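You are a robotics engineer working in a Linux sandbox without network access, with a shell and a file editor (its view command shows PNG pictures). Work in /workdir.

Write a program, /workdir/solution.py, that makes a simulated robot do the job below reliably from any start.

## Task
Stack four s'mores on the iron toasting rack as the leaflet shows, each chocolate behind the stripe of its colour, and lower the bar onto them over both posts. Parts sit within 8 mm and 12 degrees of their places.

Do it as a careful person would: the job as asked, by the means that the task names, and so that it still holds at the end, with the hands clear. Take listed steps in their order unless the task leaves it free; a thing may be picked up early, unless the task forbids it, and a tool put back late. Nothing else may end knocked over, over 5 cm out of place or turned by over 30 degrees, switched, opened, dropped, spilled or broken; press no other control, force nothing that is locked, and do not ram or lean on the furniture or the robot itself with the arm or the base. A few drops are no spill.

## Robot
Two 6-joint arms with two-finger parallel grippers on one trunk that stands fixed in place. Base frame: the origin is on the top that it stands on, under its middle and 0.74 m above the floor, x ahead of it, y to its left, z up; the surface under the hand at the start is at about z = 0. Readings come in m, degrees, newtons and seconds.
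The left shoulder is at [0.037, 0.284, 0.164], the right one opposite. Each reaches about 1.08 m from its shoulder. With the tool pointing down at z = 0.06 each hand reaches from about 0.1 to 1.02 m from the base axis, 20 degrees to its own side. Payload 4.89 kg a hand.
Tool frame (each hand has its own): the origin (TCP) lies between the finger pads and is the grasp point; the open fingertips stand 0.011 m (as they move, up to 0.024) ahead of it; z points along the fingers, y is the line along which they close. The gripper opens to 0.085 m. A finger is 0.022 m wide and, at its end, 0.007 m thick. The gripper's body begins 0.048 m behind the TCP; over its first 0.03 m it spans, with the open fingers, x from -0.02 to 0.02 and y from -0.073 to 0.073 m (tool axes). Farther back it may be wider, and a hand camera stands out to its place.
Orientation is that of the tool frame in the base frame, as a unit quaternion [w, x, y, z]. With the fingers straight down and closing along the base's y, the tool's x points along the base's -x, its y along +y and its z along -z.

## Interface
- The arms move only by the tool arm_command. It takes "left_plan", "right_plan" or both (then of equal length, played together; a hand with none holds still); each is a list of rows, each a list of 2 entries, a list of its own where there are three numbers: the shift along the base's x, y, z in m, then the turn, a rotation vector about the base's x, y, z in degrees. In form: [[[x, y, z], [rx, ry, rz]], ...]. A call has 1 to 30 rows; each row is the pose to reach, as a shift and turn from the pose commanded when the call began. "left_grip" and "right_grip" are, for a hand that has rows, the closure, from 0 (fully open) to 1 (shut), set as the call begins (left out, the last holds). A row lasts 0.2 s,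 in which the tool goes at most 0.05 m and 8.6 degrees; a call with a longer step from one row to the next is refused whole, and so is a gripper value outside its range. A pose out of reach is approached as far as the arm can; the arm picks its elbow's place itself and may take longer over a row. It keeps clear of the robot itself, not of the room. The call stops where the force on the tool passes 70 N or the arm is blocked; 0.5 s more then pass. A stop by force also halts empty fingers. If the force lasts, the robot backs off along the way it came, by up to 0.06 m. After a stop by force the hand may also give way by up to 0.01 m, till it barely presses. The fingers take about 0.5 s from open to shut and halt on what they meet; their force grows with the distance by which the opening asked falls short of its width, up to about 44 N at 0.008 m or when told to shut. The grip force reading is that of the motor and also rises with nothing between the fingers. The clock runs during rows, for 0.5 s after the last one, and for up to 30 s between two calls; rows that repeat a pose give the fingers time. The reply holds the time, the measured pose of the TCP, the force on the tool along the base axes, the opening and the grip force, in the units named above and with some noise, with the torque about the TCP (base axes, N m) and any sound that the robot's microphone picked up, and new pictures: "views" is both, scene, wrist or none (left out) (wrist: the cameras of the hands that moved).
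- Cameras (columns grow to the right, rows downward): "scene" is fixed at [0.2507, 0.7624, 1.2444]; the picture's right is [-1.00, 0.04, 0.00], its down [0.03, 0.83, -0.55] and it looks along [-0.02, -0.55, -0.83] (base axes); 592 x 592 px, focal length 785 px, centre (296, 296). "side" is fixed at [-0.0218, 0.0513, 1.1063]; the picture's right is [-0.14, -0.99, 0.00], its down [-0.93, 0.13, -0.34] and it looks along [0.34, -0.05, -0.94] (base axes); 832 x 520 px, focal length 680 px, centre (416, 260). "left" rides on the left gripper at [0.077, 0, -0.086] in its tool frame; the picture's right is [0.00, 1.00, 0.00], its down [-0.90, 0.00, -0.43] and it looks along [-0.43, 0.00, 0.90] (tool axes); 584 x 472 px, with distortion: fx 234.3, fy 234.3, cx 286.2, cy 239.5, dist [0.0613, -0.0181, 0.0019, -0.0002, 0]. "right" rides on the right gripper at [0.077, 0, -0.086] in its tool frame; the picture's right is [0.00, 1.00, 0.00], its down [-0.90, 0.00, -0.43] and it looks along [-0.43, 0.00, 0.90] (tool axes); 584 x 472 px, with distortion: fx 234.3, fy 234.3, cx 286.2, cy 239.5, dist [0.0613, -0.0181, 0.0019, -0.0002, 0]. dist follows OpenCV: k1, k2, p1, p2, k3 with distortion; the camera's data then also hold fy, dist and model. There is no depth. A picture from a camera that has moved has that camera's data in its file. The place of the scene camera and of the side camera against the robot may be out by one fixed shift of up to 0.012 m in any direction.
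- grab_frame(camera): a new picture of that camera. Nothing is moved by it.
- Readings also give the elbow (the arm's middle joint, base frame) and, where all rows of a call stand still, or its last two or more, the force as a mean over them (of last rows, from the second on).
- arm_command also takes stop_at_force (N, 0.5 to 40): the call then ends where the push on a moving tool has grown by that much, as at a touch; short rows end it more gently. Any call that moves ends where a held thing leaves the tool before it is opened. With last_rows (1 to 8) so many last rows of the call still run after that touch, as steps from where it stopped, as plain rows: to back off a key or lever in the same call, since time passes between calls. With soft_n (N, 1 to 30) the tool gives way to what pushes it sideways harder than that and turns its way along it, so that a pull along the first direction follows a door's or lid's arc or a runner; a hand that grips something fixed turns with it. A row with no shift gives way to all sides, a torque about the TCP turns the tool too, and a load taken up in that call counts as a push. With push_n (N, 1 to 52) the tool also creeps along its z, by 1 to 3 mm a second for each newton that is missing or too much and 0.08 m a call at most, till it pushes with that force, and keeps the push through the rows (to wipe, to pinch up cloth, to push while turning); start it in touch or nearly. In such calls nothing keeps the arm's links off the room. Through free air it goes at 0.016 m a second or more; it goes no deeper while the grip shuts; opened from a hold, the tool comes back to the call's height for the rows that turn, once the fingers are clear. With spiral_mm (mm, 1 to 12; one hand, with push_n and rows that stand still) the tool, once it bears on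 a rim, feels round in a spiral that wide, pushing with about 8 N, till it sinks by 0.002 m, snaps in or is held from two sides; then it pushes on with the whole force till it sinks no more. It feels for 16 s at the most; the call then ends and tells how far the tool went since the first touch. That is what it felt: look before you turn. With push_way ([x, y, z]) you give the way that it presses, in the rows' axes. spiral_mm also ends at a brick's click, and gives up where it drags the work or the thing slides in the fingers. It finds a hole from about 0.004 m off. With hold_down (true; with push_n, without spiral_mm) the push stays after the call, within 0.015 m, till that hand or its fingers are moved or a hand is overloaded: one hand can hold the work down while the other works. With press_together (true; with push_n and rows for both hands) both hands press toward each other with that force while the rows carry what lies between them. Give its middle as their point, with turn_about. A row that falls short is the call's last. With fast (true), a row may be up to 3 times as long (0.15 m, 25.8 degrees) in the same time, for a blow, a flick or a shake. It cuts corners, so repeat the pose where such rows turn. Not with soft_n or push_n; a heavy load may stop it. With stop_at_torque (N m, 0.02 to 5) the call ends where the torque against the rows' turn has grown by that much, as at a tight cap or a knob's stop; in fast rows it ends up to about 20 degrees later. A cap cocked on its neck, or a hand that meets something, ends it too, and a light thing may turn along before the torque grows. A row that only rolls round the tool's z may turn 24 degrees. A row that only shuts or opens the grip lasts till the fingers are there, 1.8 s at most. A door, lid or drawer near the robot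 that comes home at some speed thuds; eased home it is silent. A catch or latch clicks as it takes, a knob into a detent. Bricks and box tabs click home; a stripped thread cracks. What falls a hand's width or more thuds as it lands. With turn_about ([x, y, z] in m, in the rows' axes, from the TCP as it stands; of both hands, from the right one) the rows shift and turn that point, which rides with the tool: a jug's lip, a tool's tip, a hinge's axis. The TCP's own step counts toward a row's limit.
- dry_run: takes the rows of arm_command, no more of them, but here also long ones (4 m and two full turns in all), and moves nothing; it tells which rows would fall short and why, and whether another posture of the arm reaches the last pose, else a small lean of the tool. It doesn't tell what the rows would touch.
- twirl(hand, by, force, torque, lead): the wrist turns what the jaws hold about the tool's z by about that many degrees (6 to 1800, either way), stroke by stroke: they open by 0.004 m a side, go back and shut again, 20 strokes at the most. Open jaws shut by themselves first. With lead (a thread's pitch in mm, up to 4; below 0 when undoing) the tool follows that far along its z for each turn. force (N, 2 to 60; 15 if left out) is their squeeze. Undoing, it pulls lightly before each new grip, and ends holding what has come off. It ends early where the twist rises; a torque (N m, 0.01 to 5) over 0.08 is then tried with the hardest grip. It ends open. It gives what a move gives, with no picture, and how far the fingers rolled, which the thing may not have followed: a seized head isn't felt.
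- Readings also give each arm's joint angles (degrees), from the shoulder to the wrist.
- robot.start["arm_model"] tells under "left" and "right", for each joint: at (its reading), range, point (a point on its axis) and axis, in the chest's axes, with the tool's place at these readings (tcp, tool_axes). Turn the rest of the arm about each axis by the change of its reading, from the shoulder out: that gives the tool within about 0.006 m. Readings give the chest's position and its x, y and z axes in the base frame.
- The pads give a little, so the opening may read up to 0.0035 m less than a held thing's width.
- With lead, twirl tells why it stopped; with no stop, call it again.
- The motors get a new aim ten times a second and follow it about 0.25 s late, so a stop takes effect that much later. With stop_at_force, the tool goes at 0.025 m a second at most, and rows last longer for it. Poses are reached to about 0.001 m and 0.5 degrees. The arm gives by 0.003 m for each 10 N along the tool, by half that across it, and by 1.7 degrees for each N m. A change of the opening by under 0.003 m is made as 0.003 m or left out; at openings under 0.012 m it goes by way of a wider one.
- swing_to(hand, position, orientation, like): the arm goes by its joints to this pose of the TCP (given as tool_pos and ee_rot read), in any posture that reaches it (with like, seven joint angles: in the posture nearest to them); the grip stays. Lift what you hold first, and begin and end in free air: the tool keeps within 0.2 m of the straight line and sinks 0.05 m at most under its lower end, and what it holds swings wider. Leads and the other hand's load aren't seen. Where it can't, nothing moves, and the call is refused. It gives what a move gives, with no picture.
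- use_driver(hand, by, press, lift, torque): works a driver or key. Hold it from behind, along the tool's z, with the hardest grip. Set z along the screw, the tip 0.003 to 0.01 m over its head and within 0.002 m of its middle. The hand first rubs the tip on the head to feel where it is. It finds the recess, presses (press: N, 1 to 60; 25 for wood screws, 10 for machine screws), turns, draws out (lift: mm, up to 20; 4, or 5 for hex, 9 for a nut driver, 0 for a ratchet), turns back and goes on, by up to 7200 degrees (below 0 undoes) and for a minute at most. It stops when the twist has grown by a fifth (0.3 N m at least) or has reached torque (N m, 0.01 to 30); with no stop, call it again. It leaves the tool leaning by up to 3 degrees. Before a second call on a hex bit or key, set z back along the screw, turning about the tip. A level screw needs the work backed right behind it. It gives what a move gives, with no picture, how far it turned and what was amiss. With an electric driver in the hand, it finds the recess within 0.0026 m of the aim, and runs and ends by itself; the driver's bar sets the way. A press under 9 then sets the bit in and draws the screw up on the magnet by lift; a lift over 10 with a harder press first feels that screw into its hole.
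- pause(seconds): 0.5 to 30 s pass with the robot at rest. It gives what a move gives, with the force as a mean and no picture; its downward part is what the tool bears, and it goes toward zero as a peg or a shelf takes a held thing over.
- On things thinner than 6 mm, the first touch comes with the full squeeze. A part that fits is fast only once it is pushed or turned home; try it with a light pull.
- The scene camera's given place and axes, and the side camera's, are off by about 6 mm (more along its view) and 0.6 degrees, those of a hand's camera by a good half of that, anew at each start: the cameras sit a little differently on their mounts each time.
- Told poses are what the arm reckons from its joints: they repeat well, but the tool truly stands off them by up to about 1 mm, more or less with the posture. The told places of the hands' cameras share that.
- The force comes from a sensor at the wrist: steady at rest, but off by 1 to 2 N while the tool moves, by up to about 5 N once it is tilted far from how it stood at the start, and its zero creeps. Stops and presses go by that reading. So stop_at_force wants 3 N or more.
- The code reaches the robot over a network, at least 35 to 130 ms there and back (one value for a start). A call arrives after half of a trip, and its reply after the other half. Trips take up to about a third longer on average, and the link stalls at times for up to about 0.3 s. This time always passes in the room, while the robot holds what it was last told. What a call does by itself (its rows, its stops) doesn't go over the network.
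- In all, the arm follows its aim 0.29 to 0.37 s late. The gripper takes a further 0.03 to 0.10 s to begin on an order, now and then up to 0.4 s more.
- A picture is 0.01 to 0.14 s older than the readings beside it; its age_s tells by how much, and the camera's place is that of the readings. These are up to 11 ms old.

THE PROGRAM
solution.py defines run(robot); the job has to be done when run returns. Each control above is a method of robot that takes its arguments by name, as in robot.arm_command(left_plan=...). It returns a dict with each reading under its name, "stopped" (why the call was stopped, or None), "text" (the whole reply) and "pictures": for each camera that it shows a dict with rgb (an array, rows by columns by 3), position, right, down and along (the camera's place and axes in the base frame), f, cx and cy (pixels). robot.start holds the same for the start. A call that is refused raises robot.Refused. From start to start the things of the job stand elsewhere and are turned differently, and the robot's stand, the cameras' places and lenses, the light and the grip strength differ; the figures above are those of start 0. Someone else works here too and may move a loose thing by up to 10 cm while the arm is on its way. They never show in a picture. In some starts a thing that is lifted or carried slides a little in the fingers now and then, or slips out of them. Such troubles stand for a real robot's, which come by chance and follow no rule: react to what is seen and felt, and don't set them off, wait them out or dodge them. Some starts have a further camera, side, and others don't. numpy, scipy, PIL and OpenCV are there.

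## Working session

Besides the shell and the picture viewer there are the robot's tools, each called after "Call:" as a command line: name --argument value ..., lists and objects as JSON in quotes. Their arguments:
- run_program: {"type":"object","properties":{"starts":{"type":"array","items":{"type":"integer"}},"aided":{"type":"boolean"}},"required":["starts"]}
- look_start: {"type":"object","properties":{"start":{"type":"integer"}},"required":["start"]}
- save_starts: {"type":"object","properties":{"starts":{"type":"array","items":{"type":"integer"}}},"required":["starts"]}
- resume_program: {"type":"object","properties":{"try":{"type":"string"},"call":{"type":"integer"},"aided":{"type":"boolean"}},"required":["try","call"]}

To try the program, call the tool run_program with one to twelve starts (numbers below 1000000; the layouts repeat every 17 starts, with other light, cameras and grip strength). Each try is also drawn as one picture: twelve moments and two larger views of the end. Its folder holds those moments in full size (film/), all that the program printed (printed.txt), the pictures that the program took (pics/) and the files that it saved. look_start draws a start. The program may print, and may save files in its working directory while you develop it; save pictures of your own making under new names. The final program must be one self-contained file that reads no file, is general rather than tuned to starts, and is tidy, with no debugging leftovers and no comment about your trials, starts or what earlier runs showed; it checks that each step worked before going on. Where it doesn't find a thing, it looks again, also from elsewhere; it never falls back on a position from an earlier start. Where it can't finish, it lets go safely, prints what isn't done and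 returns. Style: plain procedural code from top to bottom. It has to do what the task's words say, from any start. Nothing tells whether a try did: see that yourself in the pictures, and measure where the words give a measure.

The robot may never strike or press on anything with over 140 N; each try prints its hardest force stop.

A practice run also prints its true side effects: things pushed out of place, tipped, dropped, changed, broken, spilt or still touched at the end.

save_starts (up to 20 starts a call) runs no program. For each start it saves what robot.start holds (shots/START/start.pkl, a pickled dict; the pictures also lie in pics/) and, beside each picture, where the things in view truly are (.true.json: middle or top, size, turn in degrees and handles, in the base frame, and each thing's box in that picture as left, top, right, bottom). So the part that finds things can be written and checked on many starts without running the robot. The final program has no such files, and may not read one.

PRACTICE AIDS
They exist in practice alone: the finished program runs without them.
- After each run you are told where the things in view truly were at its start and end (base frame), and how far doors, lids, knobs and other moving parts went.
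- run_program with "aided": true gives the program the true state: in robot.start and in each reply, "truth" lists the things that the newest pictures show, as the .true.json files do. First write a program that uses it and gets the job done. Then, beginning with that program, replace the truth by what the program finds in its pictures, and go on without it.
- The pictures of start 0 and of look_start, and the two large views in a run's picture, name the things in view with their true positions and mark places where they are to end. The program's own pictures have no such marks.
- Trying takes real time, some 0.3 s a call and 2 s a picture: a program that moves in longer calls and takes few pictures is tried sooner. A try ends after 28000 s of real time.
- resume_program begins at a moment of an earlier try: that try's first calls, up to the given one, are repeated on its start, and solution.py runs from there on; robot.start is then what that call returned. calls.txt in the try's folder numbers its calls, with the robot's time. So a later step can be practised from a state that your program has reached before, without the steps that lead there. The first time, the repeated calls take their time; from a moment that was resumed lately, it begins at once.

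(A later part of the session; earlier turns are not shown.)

```bash
cd /workdir; cat src/20_search.py
```

```text
# ---------------------------------------------------------------- finding things

# Level of a thing's pattern, level of its origin, size of a cell, least score, most guesses in a picture.
SEARCH = {"rack": (PLATE_TOP, 0, 0.003, 0.9, 1), "bar": (0.004, 0, 0.003, 0.55, 1),
          "leaflet": (0, 0, 0.004, 1.1, 1), "boards": (BOARD_TOP, 0, 0.004, 0.28, 1),
          "cracker": (0.0215, 0.0183, 0.00125, 0.9, 10), "chocolate": (0.021, 0.0185, 0.00125, 0.9, 6),
          "marshmallow": (0.015, 0.015, 0.002, 0.45, 6)}


def grid_of(span, step):
    ticks = np.arange(-span, span, step)
    return np.stack(np.meshgrid(ticks, ticks, [0], indexing="ij"), -1)[:, :, 0]


def laid_out(view, points):
    """The colours that a picture has at a grid of points, and where they hold."""
    pixels = project(view, points)
    return sample(view["rgb"], pixels), sample(view["free"], pixels) > 0.99


def edge_field(colours, valid):
    """Edges as a doubled angle, of length near one wherever the contrast is clear."""
    level = cv2.blur(colours, (5, 5)) + 10
    gx, gy = (cv2.Sobel(colours, -1, *order) / (8 * level) for order in ((0, 1), (1, 0)))
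    energy = (gx * gx + gy * gy).mean(2)
    field = np.dstack([(gx * gx - gy * gy).mean(2), (2 * gx * gy).mean(2)]) / (energy + 0.03 ** 2)[..., None]
    return field * cv2.erode(valid.astype(np.uint8), np.ones((5, 5)))[..., None]


def mark_field(colours, valid, size, sign, contrast):
    """Marks narrower than size cells that are darker (sign -1) or lighter (1) than what surrounds them."""
    grey = sign * np.log(colours.mean(2) + 10)
    marks = cv2.morphologyEx(grey, cv2.MORPH_TOPHAT, np.ones((size, size), np.uint8))
    return np.minimum(marks / contrast, 1) * cv2.erode(valid.astype(np.uint8), np.ones((size + 2, size + 2)))


def rectangle(length, width, middle=(0, 0), count=120):
    """Points on a rectangle's sides with the angle of each side's normal."""
    corners = np.array([(1, -1), (1, 1), (-1, 1), (-1, -1), (1, -1)]) * (length / 2, width / 2) + middle
    return np.array([(*point, side * np.pi / 2) for side in range(4) for point in np.linspace(
        corners[side], corners[side + 1], max(2, round(count * (width, length)[side % 2] / (2 * length + 2 * width))))])


def best_places(score, grid, apart, least, count):
    """Cells of the highest separate peaks of a score."""
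    size = 2 * round(apart / (grid[1, 0, 0] - grid[0, 0, 0])) + 1
    rows, columns = np.nonzero((score >= cv2.dilate(score, np.ones((size, size)))) & (score > least))
    order = np.argsort(-score[rows, columns])[:count]
    return list(zip(rows[order], columns[order]))


def vote(field, step, sides, marks, yaws):
    """Best score and yaw in each cell for a flat pattern of sides and weighted marks."""
    half = int(np.linalg.norm(np.vstack([sides, marks])[:, :2], axis=1).max() / step) + 4
    size = [cv2.getOptimalDFTSize(max(count, half + 1) + half) for count in field.shape[:2]]
    spectra = fft.rfft2(np.moveaxis(field, 2, 0).astype(np.float32), size)
    spectra *= ndimage.fourier_gaussian(np.ones(spectra.shape[1:]), 0.6, size[1])
    best, best_yaw = np.full(field.shape[:2], -9, np.float32), np.zeros(field.shape[:2])
    for yaw in yaws:
        doubled, kernels = 2 * (sides[:, 2] + np.radians(yaw)), np.zeros((3, *size), np.float32)
        for kernel, points, weights in zip(kernels, (sides, sides, marks),
                                           (np.cos(doubled) / len(sides), np.sin(doubled) / len(sides), marks[:, 2])):
            np.add.at(kernel, tuple(np.round(-turn(z=yaw)[:2, :2] @ points[:, :2].T / step).astype(int)), weights)
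        score = fft.irfft2((spectra * fft.rfft2(kernels)).sum(0), size)[:len(best), :len(best.T)]
        best_yaw[score > best] = yaw
        best = np.maximum(best, score)
    return best, best_yaw


def weighted(plus, minus):
    return np.array([(*p, 1 / len(plus)) for p in plus] + [(*p, -1 / len(minus)) for p in minus])


def round_score(view, field, grid):
    """How well the silhouette of a standing marshmallow fits each cell."""
    step = grid[1, 0, 0] - grid[0, 0, 0]
    slant = (grid[..., :2] - view["pose"][:2, 3]) / (view["pose"][2, 3] - grid[0, 0, 2])
    cells = np.dstack(np.indices(grid.shape[:2]))
    field = cv2.GaussianBlur(field, (0, 0), 0.8)
    votes = []
    for normal in disc((0, 0, 0), 1, 24)[:, :2]:
        sweep = np.clip(4 * (slant @ normal), -1, 1)[..., None] * slant
        found = sample(field, (cells + (0.016 * normal + 0.012 * sweep) / step)[..., ::-1])
        votes.append(found @ np.float32([normal[0] ** 2 - normal[1] ** 2, 2 * normal[0] * normal[1]]))
    return np.mean(votes, 0)


def pattern(kind, view, colours, valid):
    """How a flat thing looks from above: its marks in the picture, its sides, its weighted marks, its yaws."""
    if kind == "cracker":
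        between = list(product((-0.021, -0.007, 0.007, 0.021), repeat=2))
        return (mark_field(colours, valid, 5, -1, 0.08), rectangle(0.055, 0.055), weighted(DOTS, between),
                np.arange(0, 90, 6))
    if kind == "chocolate":
        groove = np.linspace(-0.016, 0.016, 12)
        marks = weighted([(t, 0) for t in groove] + [(0, t) for t in groove],
                         list(product((-0.013, -0.007, 0.007, 0.013), repeat=2)))
        return mark_field(colours, valid, 7, -1, 0.2), rectangle(0.039, 0.039), marks, np.arange(0, 90, 7.5)
    if kind == "rack":
        along = [x + t for x in BAYS for t in np.linspace(-0.014, 0.014, 5)]
        brackets = [(x + a, b) for x in BAYS for a, b in product((-0.03, 0.03), repeat=2)]
        marks = weighted(brackets + [(x, STRIPE_Y) for x in along], [(x, -STRIPE_Y - 0.008) for x in along])
        return (mark_field(colours, valid, 7, 1, 0.3), rectangle(0.39, 0.094, (0, -0.005), 300), marks,
                np.arange(0, 360, 2.5))
    if kind == "bar":
        eyes = [(x + 0.0115 * np.cos(a), 0.0115 * np.sin(a), a) for x in POSTS for a in np.arange(0, 6.28, 0.16)]
        marks = weighted([(x, 0) for x in POSTS], [(x, 0) for x in BAYS]) * (1, 1, 0.3)
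        return (mark_field(colours, valid, 5, -1, 0.5), np.vstack([rectangle(0.33, 0.0166, count=200), eyes]), marks,
                np.arange(0, 180, 1.5))
    if kind == "boards":
        sides = np.vstack([rectangle(length, width, (x, y)) for x, y, length, width, _ in BOARDS])
        return valid, sides, np.zeros((1, 3)), np.arange(-9, 10, 1.5)
    foot = np.linspace(-0.21, 0.21, 100)
    beside = [(0.012, side * y) for side in (-1, 1) for y in np.linspace(0.225, 0.26, 20)]
    white = np.minimum(colours.min(2) / np.percentile(view["rgb"].min(2), 95), 1) * valid
    return (white, np.column_stack([0 * foot, foot, 0 * foot]),
            weighted([(0.012, y) for y in foot], [(-0.012, y) for y in foot] + beside), np.arange(-45, 45, 2))


def guesses(view, kind, plane, span, whole=1.0):
    """Scores and rough poses of things of a kind that one picture may show on a plane, whole or in part."""
    level, middle, step, least, count = SEARCH[kind]
    grid = grid_of(span, step)
    points = apply(plane, grid + (0, 0, level - middle))
    colours, valid = laid_out(view, points)
    field = edge_field(colours, valid)
    if kind == "marshmallow":
        score, yaw = round_score(view, field, points), np.zeros(valid.shape)
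    else:
        marked, *rest = pattern(kind, view, colours, valid)
        score, yaw = vote(np.dstack([field, marked]), step, *rest)
    return [(score[cell], view, plane @ frame(grid[cell], turn(z=yaw[cell])))
            for cell in best_places(score, grid, 0.02, whole * least, count)]


def level_guesses(views, kind, lift=0.0, known=()):
    """Guesses for things that lie level, at their usual height or that much above it."""
    planes = [frame((*view["pose"][:2, 3], SEARCH[kind][1] + lift)) for view in views]
    return [guess for view, plane in zip(views, planes) for guess in guesses(
        uncovered(view, known, plane, kind), kind, plane, min(0.45, 1.4 * view["pose"][2, 3]))]


def guesses_near(views, kind, place, known):
    """The best guesses for a piece of food that lies near a place, at any tilt."""
    tilts = [(0, 1)] + [(20, 8), (40, 12), (60, 16), (78, 20)] * (kind != "marshmallow")
    planes = [frame(place, turn(*axis)) @ frame((0, 0, lift))
              for tilt, count in tilts for axis in disc((0, 0, 0), tilt, count) for lift in (-0.012, 0, 0.012)]
    guessed = [guess for view, plane in product(views, planes) if facing(view, plane)
               for guess in guesses(uncovered(view, known, plane, kind), kind, plane, 0.06, 0.7)]
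    return best_first([guess for guess in guessed if apart(guess[2], kind, known)])[:60]


def best_first(guessed):
    return sorted(guessed, key=lambda guess: -guess[0])


def facing(view, pose):
    """Whether a view has more than a glancing look at the upper face of a flat part."""
    sight = view["pose"][:3, 3] - pose[:3, 3]
    return sight @ pose[:3, 2] > 0.3 * np.linalg.norm(sight)


def showing(views, pose, kind, share=None):
    """The views in which the gripper and the picture's border leave enough of a thing free."""
    share = share or (0.5 if kind in HEIGHT else 0.3)
    points = apply(pose, np.vstack([body for body, _, _ in SHAPES[kind]]))
    return [view for view in views if sample(view["free"], project(view, points)[None]).mean() >= share]


def masked(view, bodies):
    """A view in which some things, given as kind and pose, are left out."""
    free = view["free"].copy() if bodies else view["free"]
    for kind, pose in bodies:
        for body, inside, _ in SHAPES[kind]:
            if inside != DARK:
                blot(view, free, apply(pose, body))
    return dict(view, free=free)


def uncovered(view, bodies, pose, kind):
    """A view without those of some things that may hide a part, as they lie between it and the camera."""
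    sight = view["pose"][:3, 3] - pose[:3, 3]
    ahead = sight / np.linalg.norm(sight) if kind == "marshmallow" else pose[:3, 2] * np.sign(pose[:3, 2] @ sight)
    return masked(view, [(name, other) for name, other in bodies if (other - pose)[:3, 3] @ ahead > 0.012])


def clear_views(views, bodies, pose, kind, share=None):
    """The views that show a part in spite of some other things, with those left out."""
    return showing([uncovered(view, bodies, pose, kind) for view in showing(views, pose, kind, share)], pose, kind, share)


def likeness(view, pose, kind):
    """How well a thing's outline, and its marks if they can be seen, lie on the edges in a picture, 0 to 1."""
    edges = find_edges(view, pose, SHAPES[kind], 2)
    if kind not in ("cracker", "chocolate"):
        return match(edges)
    rim = match(edges, edges["piece"] == 0)
    return np.sqrt(rim * match(edges, edges["piece"] > 0)) if facing(view, pose) else rim


def stands_out(view, pose):
    """How far a marshmallow's outline is lighter inside than outside, 0 to 1."""
    points, _ = outline(view, pose, SHAPES["marshmallow"][0][0], 0.003)
    inside, outside = sample(view["rgb"], project(view, apply(pose, [0.8 * points, 1.2 * points]))).mean(2)
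    return min(1.0, np.mean(inside > outside + 5) / 0.8)


def quality(views, pose, kind):
    """A thing's likeness in the two views that show it best."""
    return np.mean(sorted(likeness(view, pose, kind) for view in views)[-2:])


def levelled(pose):
    return frame(pose[:3, 3], turn(z=yaw_of(pose)))


def slide_to_fit(views, pose, kind, reaches):
    """Refines a pose along the table only."""
    round_one = kind == "marshmallow" and tilt_of(pose) < 1
    return fit_pose(views, pose, SHAPES[kind], (0.004, 0.004, 0, 0, 0, 0 if round_one else 4), reaches)


def best_fit(views, pose, kind, radius, reaches=(8, 5, 3, 2)):
    """Quality and pose of the best fit along the table; while none is good, it starts from farther round the pose."""
    tried = []
    for ring, count in ((0, 1), (0.006, 6), (0.013, 10), (0.02, 14)):
        if ring <= radius and max((score for score, _ in tried), default=0) < 0.75:
            fits = [slide_to_fit(views, shifted(pose, shift), kind, reaches) for shift in disc((0, 0, 0), ring, count)]
            tried += [(quality(views, fitted, kind), fitted) for fitted in fits]
    return max(tried, key=lambda entry: entry[0] - 12 * min(gap(entry[1], pose), 0.008))


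def settle(views, pose, kind):
    """Fits a piece of food in all directions; where it stands level or on a known top, it is held to that."""
    pose = fit_pose(views, pose, SHAPES[kind], (0.004, 0.004, 0.004, 8, 8, 8), (3, 2))
    if tilt_of(pose) < (11 if kind == "marshmallow" else 5):
        pose = fit_pose(views, levelled(pose), SHAPES[kind], (0.004, 0.004, 0.004, 0, 0, 4), (2,))
        off = min(np.array([0, BOARD_TOP, RAIL_TOP]) + HEIGHT[kind] / 2 - pose[2, 3], key=abs)
        if abs(off) < 0.002:
            pose = slide_to_fit(views, shifted(pose, (0, 0, off)), kind, (2,))
    return pose


def work_out(views, view, guess, kind):
    """Makes a pose that fits all views of a guess from one view."""
    shape, eye = SHAPES[kind], view["pose"][:3, 3]
    if kind not in HEIGHT:
        sigma = (0.01, 0.01, 0.01, 3, 3, 3) if guess[2, 3] > 0 else (0.01, 0.01, 0, 0, 0, 3)
        return fit_pose(views, guess, shape, sigma, (12, 8, 5, 3, 2))
    ray = (guess[:3, 3] - eye) / (guess[2, 3] - eye[2])
    on_ray = [shifted(guess, ray * lift) for lift in np.arange(-0.015, 0.025, 0.0075)]
    pose = max(on_ray, key=lambda trial: sum(match(find_edges(other, trial, shape, 3)) for other in views))
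    pose = fit_pose(views, pose, shape, (0.005, 0.005, 0.005, 0, 0, 8), (5, 3))
    starts = [pose] + [guess] * int(tilt_of(guess) > 1)
    starts += [frame(pose[:3, 3], turn(z=yaw) @ turn(y=90)) for yaw in (0, 45, 90, 135) if kind == "marshmallow"]
    tried = [fit_pose(views, start, shape, (0.004, 0.004, 0.004, 20, 20, 20), (4, 3)) for start in starts]
    return settle(views, max(tried, key=lambda trial: sum(likeness(other, trial, kind) for other in views)), kind)


def credible(views, pose, kind):
    """Whether a fit is a thing of this kind. Many things look a little like a marshmallow on its side."""
    lowest = apply(pose, SHAPES[kind][0][0])[:, 2].min()
    on_its_side = kind == "marshmallow" and tilt_of(pose) > 60
    least = (0.81 if on_its_side else 0.64) + 0.08 * (len(views) == 1)
    if kind == "marshmallow":
        proof = np.mean(sorted(likeness(view, pose, kind) * stands_out(view, pose) for view in views)[-2:])
    else:
        proof = max(likeness(view, pose, kind) * facing(view, pose) for view in views)
    return (pose[2, 3] > -0.001 and not (on_its_side and lowest < -0.002)
            and min(proof, quality(views, pose, kind)) > least)


def apart(pose, kind, bodies):
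    """Whether a find lies beside or upon some things, and so is none of them."""
    return all(gap(pose, other) > 0.024 or pose[2, 3] - other[2, 3] > (0.02 if name == kind == "marshmallow" else 0.005)
               for name, other in bodies)


def find(views, kind, guessed, known=()):
    """Yields the poses that the guesses lead to, apart from the known things; their list may grow meanwhile."""
    tried = []
    for _, view, guess in best_first(guessed):
        if any(gap(guess, other) < 0.008 and guess[:3, 2] @ other[:3, 2] > 0.95 for other in tried):
            continue
        tried.append(guess)
        others = clear_views(views, known, guess, kind)
        if others:
            pose = work_out(others, view, guess, kind)
            if apart(pose, kind, known) and credible(others, pose, kind):
                yield pose


def best_find(views, kind, guessed, known):
    """The find that fits all views best, or None; one that fits well ends the search."""
    best, best_pose = 0, None
    for pose in islice(find(views, kind, guessed, known), 6):
        score = np.mean([likeness(view, pose, kind) for view in clear_views(views, known, pose, kind, 0.3)])
        if score > best:
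            best, best_pose = score, pose
        if best > 0.8:
            break
    return best_pose


def odd_places(views, kind, rack, known):
    """Places round the rack that no known thing accounts for, white for a marshmallow and else warm in colour."""
    grid = grid_of(0.26, 0.004)
    points = apply(rack, grid + (0, 0, 0.02))
    colours, valid = map(np.array, zip(*(laid_out(masked(view, known), points) for view in views)))
    tint = colours.min(-1) / 255 if kind == "marshmallow" else 1 - (colours[..., 2] + 10) / (colours[..., 0] + 10)
    score = cv2.blur((np.maximum(tint, 0) * valid).sum(0) / (valid.sum(0) + 1), (7, 7))
    return [frame(points[cell]) for cell in best_places(score, grid, 0.025, 0.1, 3)]


def brightness(views, pose, points):
    """Lightness of a patch in the view that has the least glare on it."""
    pixels = [(view, project(view, apply(pose, points))[None]) for view in views]
    return min((np.median(sample(view["rgb"], at)[..., 1]) for view, at in pixels
                if sample(view["free"], at).min() > 0.99), default=np.nan)
```

```bash
cd /workdir; cat src/30_arms.py src/40_survey.py
```

```text
# ---------------------------------------------------------------- room for the arms and hands

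SIDE = {"left": 1, "right": -1}
WIDE_OPEN = 0.085
ROWS = 28

# Points on the things, for keeping the hand clear of them.
SOLIDS = {
    "rack": np.vstack([lattice((x, 0, POST_TOP / 2), (0.007, 0.007, POST_TOP)) for x in POSTS]),
    "cracker": lattice((0, 0, 0), (0.056, 0.056, 0.0065)),
    "chocolate": lattice((0, 0, 0), (0.04, 0.04, 0.007)),
    "marshmallow": barrel(0, [(0.006, -0.015), (0.013, -0.015), (0.016, -0.009), (0.016, 0), (0.016, 0.009),
                              (0.013, 0.015), (0.006, 0.015)], 16),
    "bar": np.vstack([lattice((0, 0, 0.014), (0.077, 0.018, 0.02)), lattice((0, 0, 0.004), (0.34, 0.0166, 0))]
                     + [barrel(x, [(0.0116, 0.004), (0.0116, EYE_TOP), (0.005, EYE_TOP)], 12) for x in POSTS]),
    "leaflet": lattice((0, 0, 0.15), (0, 0.42, 0.3), 0.012) @ turn(y=27).T,
    "trunk": lattice((0.04, 0, 0.058), (0.08, 0.09, 0.116), 0.015),
}


def arm_foot(hand):
    return np.array([0.06, 0.42 * SIDE[hand], 0.164])


def strain(hand, tool):
    """How near a pose is to the arm's limits, the trunk and the other arm: 0 if easy, infinite if out of bounds."""
    wrist = tool[:3, 3] - 0.242 * tool[:3, 2] - arm_foot(hand)
    pan = np.arctan2(wrist[1], wrist[0]) + SIDE[hand] * np.arcsin(0.134 / max(np.hypot(*wrist[:2]), 0.135))
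    ahead = np.array([np.cos(pan), np.sin(pan), 0])
    link = tool[2, 2] * -ahead + (0, 0, tool[:3, 2] @ ahead)
    link /= np.linalg.norm(link)
    forearm = wrist - 0.1 * link
    near, roll = forearm @ ahead, np.degrees(np.arctan2(tool[:3, 1] @ link, -tool[:3, 0] @ link))
    flange = tool[:3, 3] - 0.15 * tool[:3, 2]
    parked_shoulder = (0.115, -0.333 * SIDE[hand], 0.235)
    used = np.array([(0.17 - near) / 0.065, (np.hypot(near, forearm[2]) - 0.76) / 0.045, (abs(roll) - 140) / 27,
                     (abs(np.degrees(pan)) - 65) / 60, (0.26 - np.linalg.norm(flange - parked_shoulder)) / 0.075,
                     (0.15 - np.hypot(*flange[:2])) / 0.08])
    return np.inf if used.max() > 1 else 3 * (np.maximum(used, 0) ** 2).sum()


def hand_boxes(width, opening):
    """Lowest and highest corners of the boxes that hold one half of a hand that closes from opening to width."""
    tip = tip_depth(width)
    return np.array([[(-0.011, width / 2, tip - 0.033), (0.011, opening / 2 + 0.008, tip)],
                     [(-0.016, width / 2, tip - 0.05), (0.016, opening / 2 + 0.026, tip - 0.033)],
                     [(-0.02, width / 2, -0.048), (0.02, min(opening / 2 + 0.04, 0.073), tip - 0.05)],
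                     [(-0.02, 0, -0.08), (0.02, 0.073, -0.048)],
                     [(-0.057, 0, -0.125), (0.1, 0.028, -0.075)],
                     [(-0.048, 0, -0.3), (0.048, 0.048, -0.08)]])


def clearance(tool, boxes, points):
    """Least distance from the hand to the points, and from all but the pads to what lies flat on the table."""
    local = (points - tool[:3, 3]) @ tool[:3, :3]
    local[:, 1] = np.abs(local[:, 1])
    local = local[(np.abs(local[:, :2]) < np.abs(boxes[..., :2]).max((0, 1)) + 0.03).all(1)]
    outside = np.maximum(boxes[:, 0] - local[:, None], local[:, None] - boxes[:, 1]).max(2)
    corners = boxes[1:6] * tool[2, :3]
    corners[..., 1] = -np.abs(corners[..., 1])
    return min(outside.min(initial=0.03), tool[2, 3] + corners.min(1).sum(1).min() - RAIL_TOP)


def stacked(world):
    """Kind and pose of each part on the rack."""
    return [(part["kind"], world["rack"] @ part["seat"]) for stack in world["stacks"] for part in stack]


def tops(world):
    """Kind and pose of the crackers that top the finished stacks."""
    return [(kind, pose) for kind, pose in stacked(world) if pose[2, 3] > STACK_TOP - 0.008]


def lying(things):
    """Kind and pose of each of some things whose pose is known."""
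    return [(thing["kind"], thing["pose"]) for thing in things if thing["pose"] is not None]


def food(world):
    return stacked(world) + lying(world["loose"])


def solid_points(bodies):
    return np.vstack([np.empty((0, 3))] + [apply(pose, SOLIDS[kind]) for kind, pose in bodies if pose is not None])


def obstacles(world, without=None):
    """Points on all that a hand has to keep clear of, and under the tops of the stacks, where it can't come down."""
    fixed = [("rack", world["rack"]), ("leaflet", world["leaflet"]), ("trunk", frame())]
    eaves = [(kind, raised(pose, -0.018)) for kind, pose in tops(world)]
    others = [thing for thing in world["loose"] + [world["bar"]] if thing is not without]
    return solid_points(fixed + stacked(world) + eaves + lying(others))


def floor_under(world, points):
    """The height of the table, the rack's plate, a board or a rail under each point."""
    heights = np.zeros(len(points))
    for kind, slabs in SLABS.items():
        if world[kind] is not None:
            inside = np.abs(apply(inverse(world[kind]), points)[:, None, :2] - slabs[:, :2]) < slabs[:, 2:4] / 2 + 0.001
            heights = np.maximum(heights, (inside.all(2) * slabs[:, 4]).max(1))
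    return heights


def covered(pose, kind, points, margin=0.002):
    """Whether something lies in the upper half of a part at this pose, or straight above it."""
    pose = frame(pose[:3, 3]) if kind == "marshmallow" else pose
    local = apply(inverse(pose), points)
    height = local[:, 2] / max(pose[2, 2], 0.1)
    reach = np.linalg.norm(local[:, :2] - np.outer(height, pose[2, :2]), 2 if kind == "marshmallow" else np.inf, axis=1)
    return bool(((height > 0) & (reach < WIDTH[kind] / 2 + margin)).any())


# ---------------------------------------------------------------- moving

def tool_pose(world, hand):
    w, x, y, z = world["now"][hand + "_ee_rot"]
    return frame(world["now"][hand + "_tool_pos"], Rotation.from_quat([x, y, z, w]).as_matrix())


def rows_of(start, path):
    """The poses as shifts and turns from start; a turn goes on beyond 180 degrees where the path does."""
    rows, twist = [], np.zeros(3)
    for pose in path:
        short = turn_of(pose[:3, :3] @ start[:3, :3].T)
        long = short - 360 * short / (np.linalg.norm(short) + 1e-9)
        twist = min((short, long), key=lambda way: np.linalg.norm(way - twist))
        rows.append([(pose[:3, 3] - start[:3, 3]).tolist(), twist.tolist()])
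    return rows


def follow(world, paths, opening=None, **options):
    """Takes each hand along its poses; tells why the arms were stopped, if they were."""
    starts = {hand: tool_pose(world, hand) for hand in paths}
    count = max(len(path) for path in paths.values())
    paths = {hand: path + path[-1:] * (count - len(path)) for hand, path in paths.items()}
    for first in range(0, count, ROWS):
        orders = {hand + "_plan": rows_of(starts[hand], path[first:first + ROWS]) for hand, path in paths.items()}
        if opening is not None and first == 0:
            orders.update({hand + "_grip": 1 - opening / WIDE_OPEN for hand in paths})
        world["now"].update(world["robot"].arm_command(**orders, **options))
        if world["now"]["stopped"]:
            return world["now"]["stopped"]
        starts = {hand: path[:first + ROWS][-1] for hand, path in paths.items()}
    return None


def move(world, paths, opening=None):
    """Follows the paths through free air and checks that the hands got there."""
    stopped = follow(world, {hand: path + path[-1:] * 2 for hand, path in paths.items()}, opening)
    if stopped:
        raise Trouble(f"the arm was {stopped}")
    for hand, path in paths.items():
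        reached = tool_pose(world, hand)
        if (np.linalg.norm(reached[:3, 3] - path[-1][:3, 3]) > 0.006
                or np.linalg.norm(turn_of(reached[:3, :3] @ path[-1][:3, :3].T)) > 3):
            world["refused"].append((hand, path[-1]))
            raise Trouble(f"the {hand} arm fell short")


def refused(world, hand, tool):
    """Whether this arm could not reach such a pose before."""
    return any(hand == who and gap(tool, pose) < 0.015 and np.abs(tool - pose)[:3, :3].max() < 0.1
               for who, pose in world["refused"])


def look(world, hand):
    picture = world["robot"].grab_frame(camera=hand)["pictures"][hand]
    mount = world["mounts"].get(hand, frame())
    return make_view(hand, picture, tool_pose(world, hand), world["now"][hand + "_grip_width"], mount)


def straight(a, b, step=0.02):
    """Poses on the line from a to b."""
    shift, twist = b[:3, 3] - a[:3, 3], turn_of(b[:3, :3] @ a[:3, :3].T)
    count = int(np.ceil(max(np.linalg.norm(shift) / step, np.linalg.norm(twist) / max(4, 180 * step), 1)))
    return [frame(a[:3, 3] + shift * t, turn(*(twist * t)) @ a[:3, :3]) for t in np.arange(1, count + 1) / count]


def sweep(hand, a, b, extra_turn):
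    """Poses from a to b on a curve round the arm's foot, starting and ending gently."""
    def numbers(pose):
        x, y, z = pose[:3, 3] - arm_foot(hand)
        swing = np.cross((0, 0, -1), pose[:3, 2])
        swing *= np.degrees(np.arccos(min(1, -pose[2, 2]))) / (np.linalg.norm(swing) + 1e-9)
        heading = yaw_of(turn(*-swing) @ pose[:3, :3] @ pointing_down(0).T)
        return np.array([np.hypot(x, y), np.arctan2(y, x), z, heading, *swing])

    def pose_of(radius, bearing, z, heading, *swing):
        return frame(arm_foot(hand) + (radius * np.cos(bearing), radius * np.sin(bearing), z),
                     turn(*swing) @ pointing_down(heading))

    start = numbers(a)
    change = numbers(b) - start
    change[3] = wrap(change[3]) - np.sign(wrap(change[3])) * extra_turn
    length = np.linalg.norm(change[:3] * (1, start[0] + max(change[0], 0), 1))
    count = int(np.ceil(max(length / 0.04, (abs(change[3]) + np.linalg.norm(change[4:])) / 6.3, 1))) + 3
    pace = np.minimum(np.minimum(np.arange(count), np.arange(count)[::-1]) + 1, 4)
    return [pose_of(*(start + change * share)) for share in np.cumsum(pace) / pace.sum()]


def route(world, hand, a, b, boxes, without=None, bend=lambda pose: pose):
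    """A path from a up, over the things on the table, and down to b."""
    points = obstacles(world, without)
    for level, extra_turn in product((0.1, 0.125, 0.15, 0.2, 0.26, 0.33), (0, 360)):
        up, over = (raised(pose, max(0, level - pose[2, 3])) for pose in (a, b))
        corners = [up] + [bend(pose) for pose in sweep(hand, up, over, extra_turn)]
        across = [pose for pair in zip(corners, corners[1:]) for pose in straight(*pair, 0.044)]
        if all(strain(hand, pose) < np.inf and clearance(pose, boxes, points) > 0.014 for pose in across[2:-2]):
            return straight(a, up) + across + straight(over, b)
    return None


def travel(world, goals, opening=None):
    """Takes empty hands to their goals."""
    paths = {hand: route(world, hand, tool_pose(world, hand), goal, hand_boxes(0.03, WIDE_OPEN))
             for hand, goal in goals.items()}
    if None in paths.values():
        raise Trouble("there is no clear way for the arm")
    move(world, paths, opening)


def look_from(world, goals, opening=WIDE_OPEN):
    travel(world, goals, opening)
    return [look(world, hand) for hand in goals]


def park(world, hand):
    goal = frame((0.36, 0.5 * SIDE[hand], 0.55), pointing_down(0))
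    if np.linalg.norm(tool_pose(world, hand)[:3, 3] - goal[:3, 3]) > 0.02:
        travel(world, {hand: goal})


def take_turn(world, hand):
    """Gives one hand the table to itself."""
    park(world, "left" if hand == "right" else "right")
    world["hand"] = hand


def look_around(world, place):
    """Close views of a place from up to four sides."""
    points, stations = obstacles(world), {hand: [] for hand in SIDE}
    for hand, yaw in product(SIDE, (-135, -45, 45, 135)):
        tools = (frame(place, pointing_down(yaw, lean)) @ frame((0, 0, -0.115)) for lean in (-12, 0, 15))
        stations[hand] += [tool for tool in tools if strain(hand, tool) < 2 and not refused(world, hand, tool)
                           and clearance(tool, hand_boxes(0.03, WIDE_OPEN), points) > 0.014][:1]
    hand = max(SIDE, key=lambda hand: len(stations[hand]) + SIDE[hand] * place[1])
    take_turn(world, hand)
    return [look_from(world, {hand: tool})[0] for tool in stations[hand]]


def lower(world, hand, goal):
    """Comes down to a pose slowly, stopping at a touch; gives the height that is left."""
    start = tool_pose(world, hand)
    over = raised(goal, max(start[2, 3] - goal[2, 3], 0))
    follow(world, {hand: straight(start, over, 0.004) + straight(over, goal, 0.0018) + [goal]}, stop_at_force=3.5)
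    return tool_pose(world, hand)[2, 3] - goal[2, 3]


def lift(world, hand, height):
    tool = tool_pose(world, hand)
    move(world, {hand: straight(tool, raised(tool, height), 0.01)})


def set_fingers(world, hand, opening):
    """Asks for an opening and gives the one that the fingers reach."""
    follow(world, {hand: [tool_pose(world, hand)] * 2}, opening)
    return world["now"][hand + "_grip_width"]


# ---------------------------------------------------------------- the survey

# Rounds of camera stations: x, z and lean of both hands, y of the left and of the right one.
ROUNDS = ([(0.44, 0.25, 0, 0.42, -0.15), (0.44, 0.25, 0, 0.15, -0.42),
           (0.335, 0.22, 25, 0.15, -0.42), (0.335, 0.22, 25, 0.42, -0.15)],
          [(0.33, 0.24, 25, 0.56, -0.02), (0.35, 0.2, 12, 0.28, -0.28), (0.33, 0.24, 25, 0.02, -0.56),
           (0.46, 0.3, -10, 0.0, -0.56), (0.46, 0.3, -10, 0.29, -0.29), (0.46, 0.3, -10, 0.56, 0.0)])
GROOVE_FREE = [(x, y, 0.0035) for x, y in product((-0.012, -0.008, 0.008, 0.012), repeat=2)]


def still_there(views, pose, kind, least=0.6, share=None):
    """A known thing's refined pose, or None where the views no longer show it there."""
    views = showing(views, pose, kind, share) if pose is not None else []
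    if not views:
        return None
    score, fitted = best_fit(views, pose, kind, 0.015 * (kind in HEIGHT), (4, 3, 2))
    return fitted if gap(fitted, pose) < 0.004 and score > least else None


def lock_on(view, rack):
    """The rack's pose as one view has it, whose camera may sit a centimetre off."""
    trials = [fit_pose([view], rack @ frame((x, y, 0)), SHAPES["rack"], (0.004, 0.004, 0.004, 0.5, 0.5, 1), (8, 5, 3))
              for x, y in product((-0.01, 0, 0.01), (-0.012, -0.006, 0, 0.006, 0.012))]
    return max(trials, key=lambda trial: likeness(view, trial, "rack"))


def calibrate(world, hand, views):
    """Finds how a hand's camera truly sits, from pictures of the rack taken with the hand turned three ways."""
    take_turn(world, hand)
    outward = world["rack"][:2, 3] - arm_foot(hand)[:2]
    spot = arm_foot(hand)[:2] + outward * max(1, 0.3 / np.linalg.norm(outward))
    near = [look_from(world, {hand: frame((spot[0] + ahead, spot[1], 0.16), pointing_down(yaw))})[0]
            for yaw, ahead in ((-90, 0.01), (0, 0.07), (90, 0.01))]
    used = near + showing([view for view in views if view["hand"] == hand], world["rack"], "rack", 0.45)
    sigma = np.array([0.004] * 3 + [0.5] * 3 + [0.006, 0.006, 1.5])
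    stripes = np.array([(x, y, PLATE_TOP) for x in BAYS for y in (STRIPE_Y, -STRIPE_Y)])
    seen = [project(view, apply(lock_on(view, world["rack"]), stripes)) for view in near]

    def scenes(d):
        rack = nudged(world["rack"], np.array([d[6], d[7], 0, 0, 0, d[8]]))
        return [(dict(view, pose=view["told"] @ frame(d[:3], turn(*d[3:6]))), rack, SHAPES["rack"]) for view in used]

    def misses(d):
        return np.concatenate([d / sigma] + [(project(view, apply(rack, stripes)) - pixels).ravel()
                                             for (view, rack, _), pixels in zip(scenes(d), seen)])

    d = fit(scenes, sigma, (5, 4, 3, 2, 2), least_squares(misses, 0 * sigma, x_scale=sigma, loss="soft_l1").x)
    if min(likeness(view, rack, "rack") for view, rack, _ in scenes(d)[:3]) < 0.72:
        raise Trouble("the rack is not where it was seen")
    world["mounts"][hand], world["rack"] = frame(d[:3], turn(*d[3:6])), scenes(d)[0][1]
    views += near
    for view in views:
        view["pose"] = view["told"] @ world["mounts"].get(view["hand"], frame())


def read_stripes(world, views):
    """Notes which bays take white chocolate: the two with the lighter stripes."""
    along = np.linspace(-0.014, 0.014, 8)
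    shades = [brightness(views, world["rack"], [(x + t, STRIPE_Y, PLATE_TOP) for t in along]) for x in BAYS]
    if not np.sort(shades)[2] > 1.15 * np.sort(shades)[1] or np.isnan(shades).any():
        raise Trouble("the colours of the stripes can't be told apart")
    world["white_bays"] = [shade > np.median(shades) for shade in shades]


def missing(world, kind):
    return 4 * LAYERS.count(kind) - [name for name, _ in food(world)].count(kind)


def strayed(world, kind, pose):
    """Whether a part lies elsewhere than where one of its kind lay at first."""
    return not any(name == kind and gap(pose, spot) < 0.005 and abs(pose[2, 3] - spot[2, 3]) < 0.003
                   and abs(tilt_of(pose) - tilt_of(spot)) < 15 for name, spot in world["spots"])


def is_gone(views, pose, kind, hiding):
    """Whether the views show the place of a part without it."""
    views = clear_views(views, hiding, pose, kind, 0.4)
    return bool(views) and still_there(views, pose, kind, 0.5 if kind == "marshmallow" else 0.42, 0.4) is None


def recheck_loose(world, views):
    """Forgets the loose parts that a hand has failed with, and those that are gone."""
    world["loose"] = [thing for thing in world["loose"]
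                      if not thing["doubted"] and not is_gone(views, thing["pose"], thing["kind"], food(world))]


def top_is_gone(world, views, stack):
    """Whether the top of a stack is not seen, though no loose part lies on it."""
    kind, pose = stack[-1]["kind"], world["rack"] @ stack[-1]["seat"]
    return (not covered(raised(pose, HEIGHT[kind] / 2 + 0.003), kind, solid_points(lying(world["loose"])), -0.004)
            and is_gone(views, pose, kind, food(world) + lying([world["bar"]])))


def note_loose(world, kind, pose, views):
    if world["surveys"] == 1:
        world["spots"].append((kind, pose))
    shade = brightness(clear_views(views, food(world), pose, kind), pose, GROOVE_FREE)
    world["loose"].append({"kind": kind, "pose": pose, "views": showing(views, pose, kind), "shade": shade,
                           "doubted": False})


def examine(world, kind, guess, views, known):
    """Looks closely at where a part may have strayed to, and gives its pose and the views of it."""
    near = look_around(world, guess[:3, 3])
    park(world, world["hand"])
    if len(near) < 2:
        near += sorted(showing(views, guess, kind), key=lambda view: gap(view["pose"], guess))[:3]
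    pose = best_find(near, kind, [(1, view, guess) for view in near[:1]], known)
    if pose is None or quality(near, pose, kind) < 0.85:
        pose = best_find(near, kind, guesses_near(near, kind, guess[:3, 3], known), known)
    return pose, near


def leads(world, views, kind, known):
    """Yields poses that a missing part may have: finds at three levels, then the best guesses, then odd places."""
    guessed = []
    for lift in (0, -0.015, 0.025):
        level = level_guesses(views, kind, lift, known)
        guessed += level
        yield from find(views, kind, level, known)
    if world["surveys"] > 1:
        yield from [pose for _, _, pose in best_first(guessed) if apart(pose, kind, known)][:1]
        fixed = [(name, world[name]) for name in ("boards", "leaflet") if world[name] is not None]
        yield from odd_places(views, kind, world["rack"], known + fixed + lying([world["bar"]]))


def find_food(world, views, settled):
    """Adds the parts that are neither known nor settled on the rack to the loose ones."""
    known = settled + lying(world["loose"])
    for kind in [kind for kind in HEIGHT if missing(world, kind)]:
        for lead in leads(world, views, kind, known):
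            pose, near = examine(world, kind, lead, views, known) if world["surveys"] > 1 else (lead, views)
            if pose is not None:
                note_loose(world, kind, pose, near)
                known.append((kind, pose))
            if not missing(world, kind):
                break
    shades = sorted(thing["shade"] for thing in world["loose"] if thing["kind"] == "chocolate")
    if len(shades) == 4:
        world["white_above"] = np.sqrt(shades[1] * shades[2])


def account_for_food(world, views):
    """Finds every part. While one is missing, it may be what hides the chocolate or the cracker on a bay."""
    recheck_loose(world, views)
    while True:
        unseen = [stack for stack in world["stacks"] if stack and top_is_gone(world, views, stack)]
        settled = [(part["kind"], world["rack"] @ part["seat"]) for stack in world["stacks"] for part in stack
                   if not any(part is other[-1] for other in unseen)]
        find_food(world, views, settled)
        firm = 2 * any(missing(world, kind) for kind in HEIGHT)
        if not [stack.pop() for stack in unseen if len(stack) > firm and top_is_gone(world, views, stack)]:
            return


def rough_rack(views):
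    """The rack's pose from the one view that shows it best, or None."""
    score, view, guess = max(level_guesses(views, "rack"), key=lambda entry: entry[0], default=(0, None, None))
    return work_out([view], view, guess, "rack") if score > 1.2 else None


def find_again(views, pose, kind, hidden=(), lifts=(0,)):
    """The pose of a thing other than food, which some things may partly hide; None if it isn't seen."""
    pose = still_there([masked(view, hidden) for view in views], pose, kind, 0.6, 0.15)
    searched = (found for lift in lifts for found in find(views, kind, level_guesses(views, kind, lift)))
    return next(searched, None) if pose is None else pose


def survey(world):
    """Brings the knowledge of where things are up to date, looking from more places while any is missing."""
    views, rack, bar = [], None, world["bar"]
    dx, dy = 0.015 * turn(z=137 * world["surveys"])[:2, 0] * (world["surveys"] > 0)
    world["surveys"] += 1
    for stations in ROUNDS:
        for x, z, lean, *ys in stations:
            views += look_from(world, {hand: frame((x + dx, y + dy, z), pointing_down(0, lean))
                                       for hand, y in zip(SIDE, ys)})
        if len(world["mounts"]) < len(SIDE):
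            world["rack"] = rough_rack(views)
            if world["rack"] is None:
                continue
            for hand in SIDE:
                calibrate(world, hand, views)
            park(world, "right")
        for kind in ("leaflet", "boards"):
            if world[kind] is None:
                world[kind] = find_again(views, None, kind)
        bar["pose"] = find_again(views, bar["pose"], "bar", lifts=(0, 0.01, 0.03, STACK_TOP))
        rack = find_again(views, world["rack"], "rack", stacked(world))
        if rack is None:
            continue
        world["rack"] = rack
        if world["white_bays"] is None:
            read_stripes(world, views)
        account_for_food(world, views)
        if not (world["leaflet"] is None or bar["pose"] is None or any(missing(world, kind) for kind in HEIGHT)):
            return
    if rack is None:
        raise Trouble("the rack is not to be seen")
```

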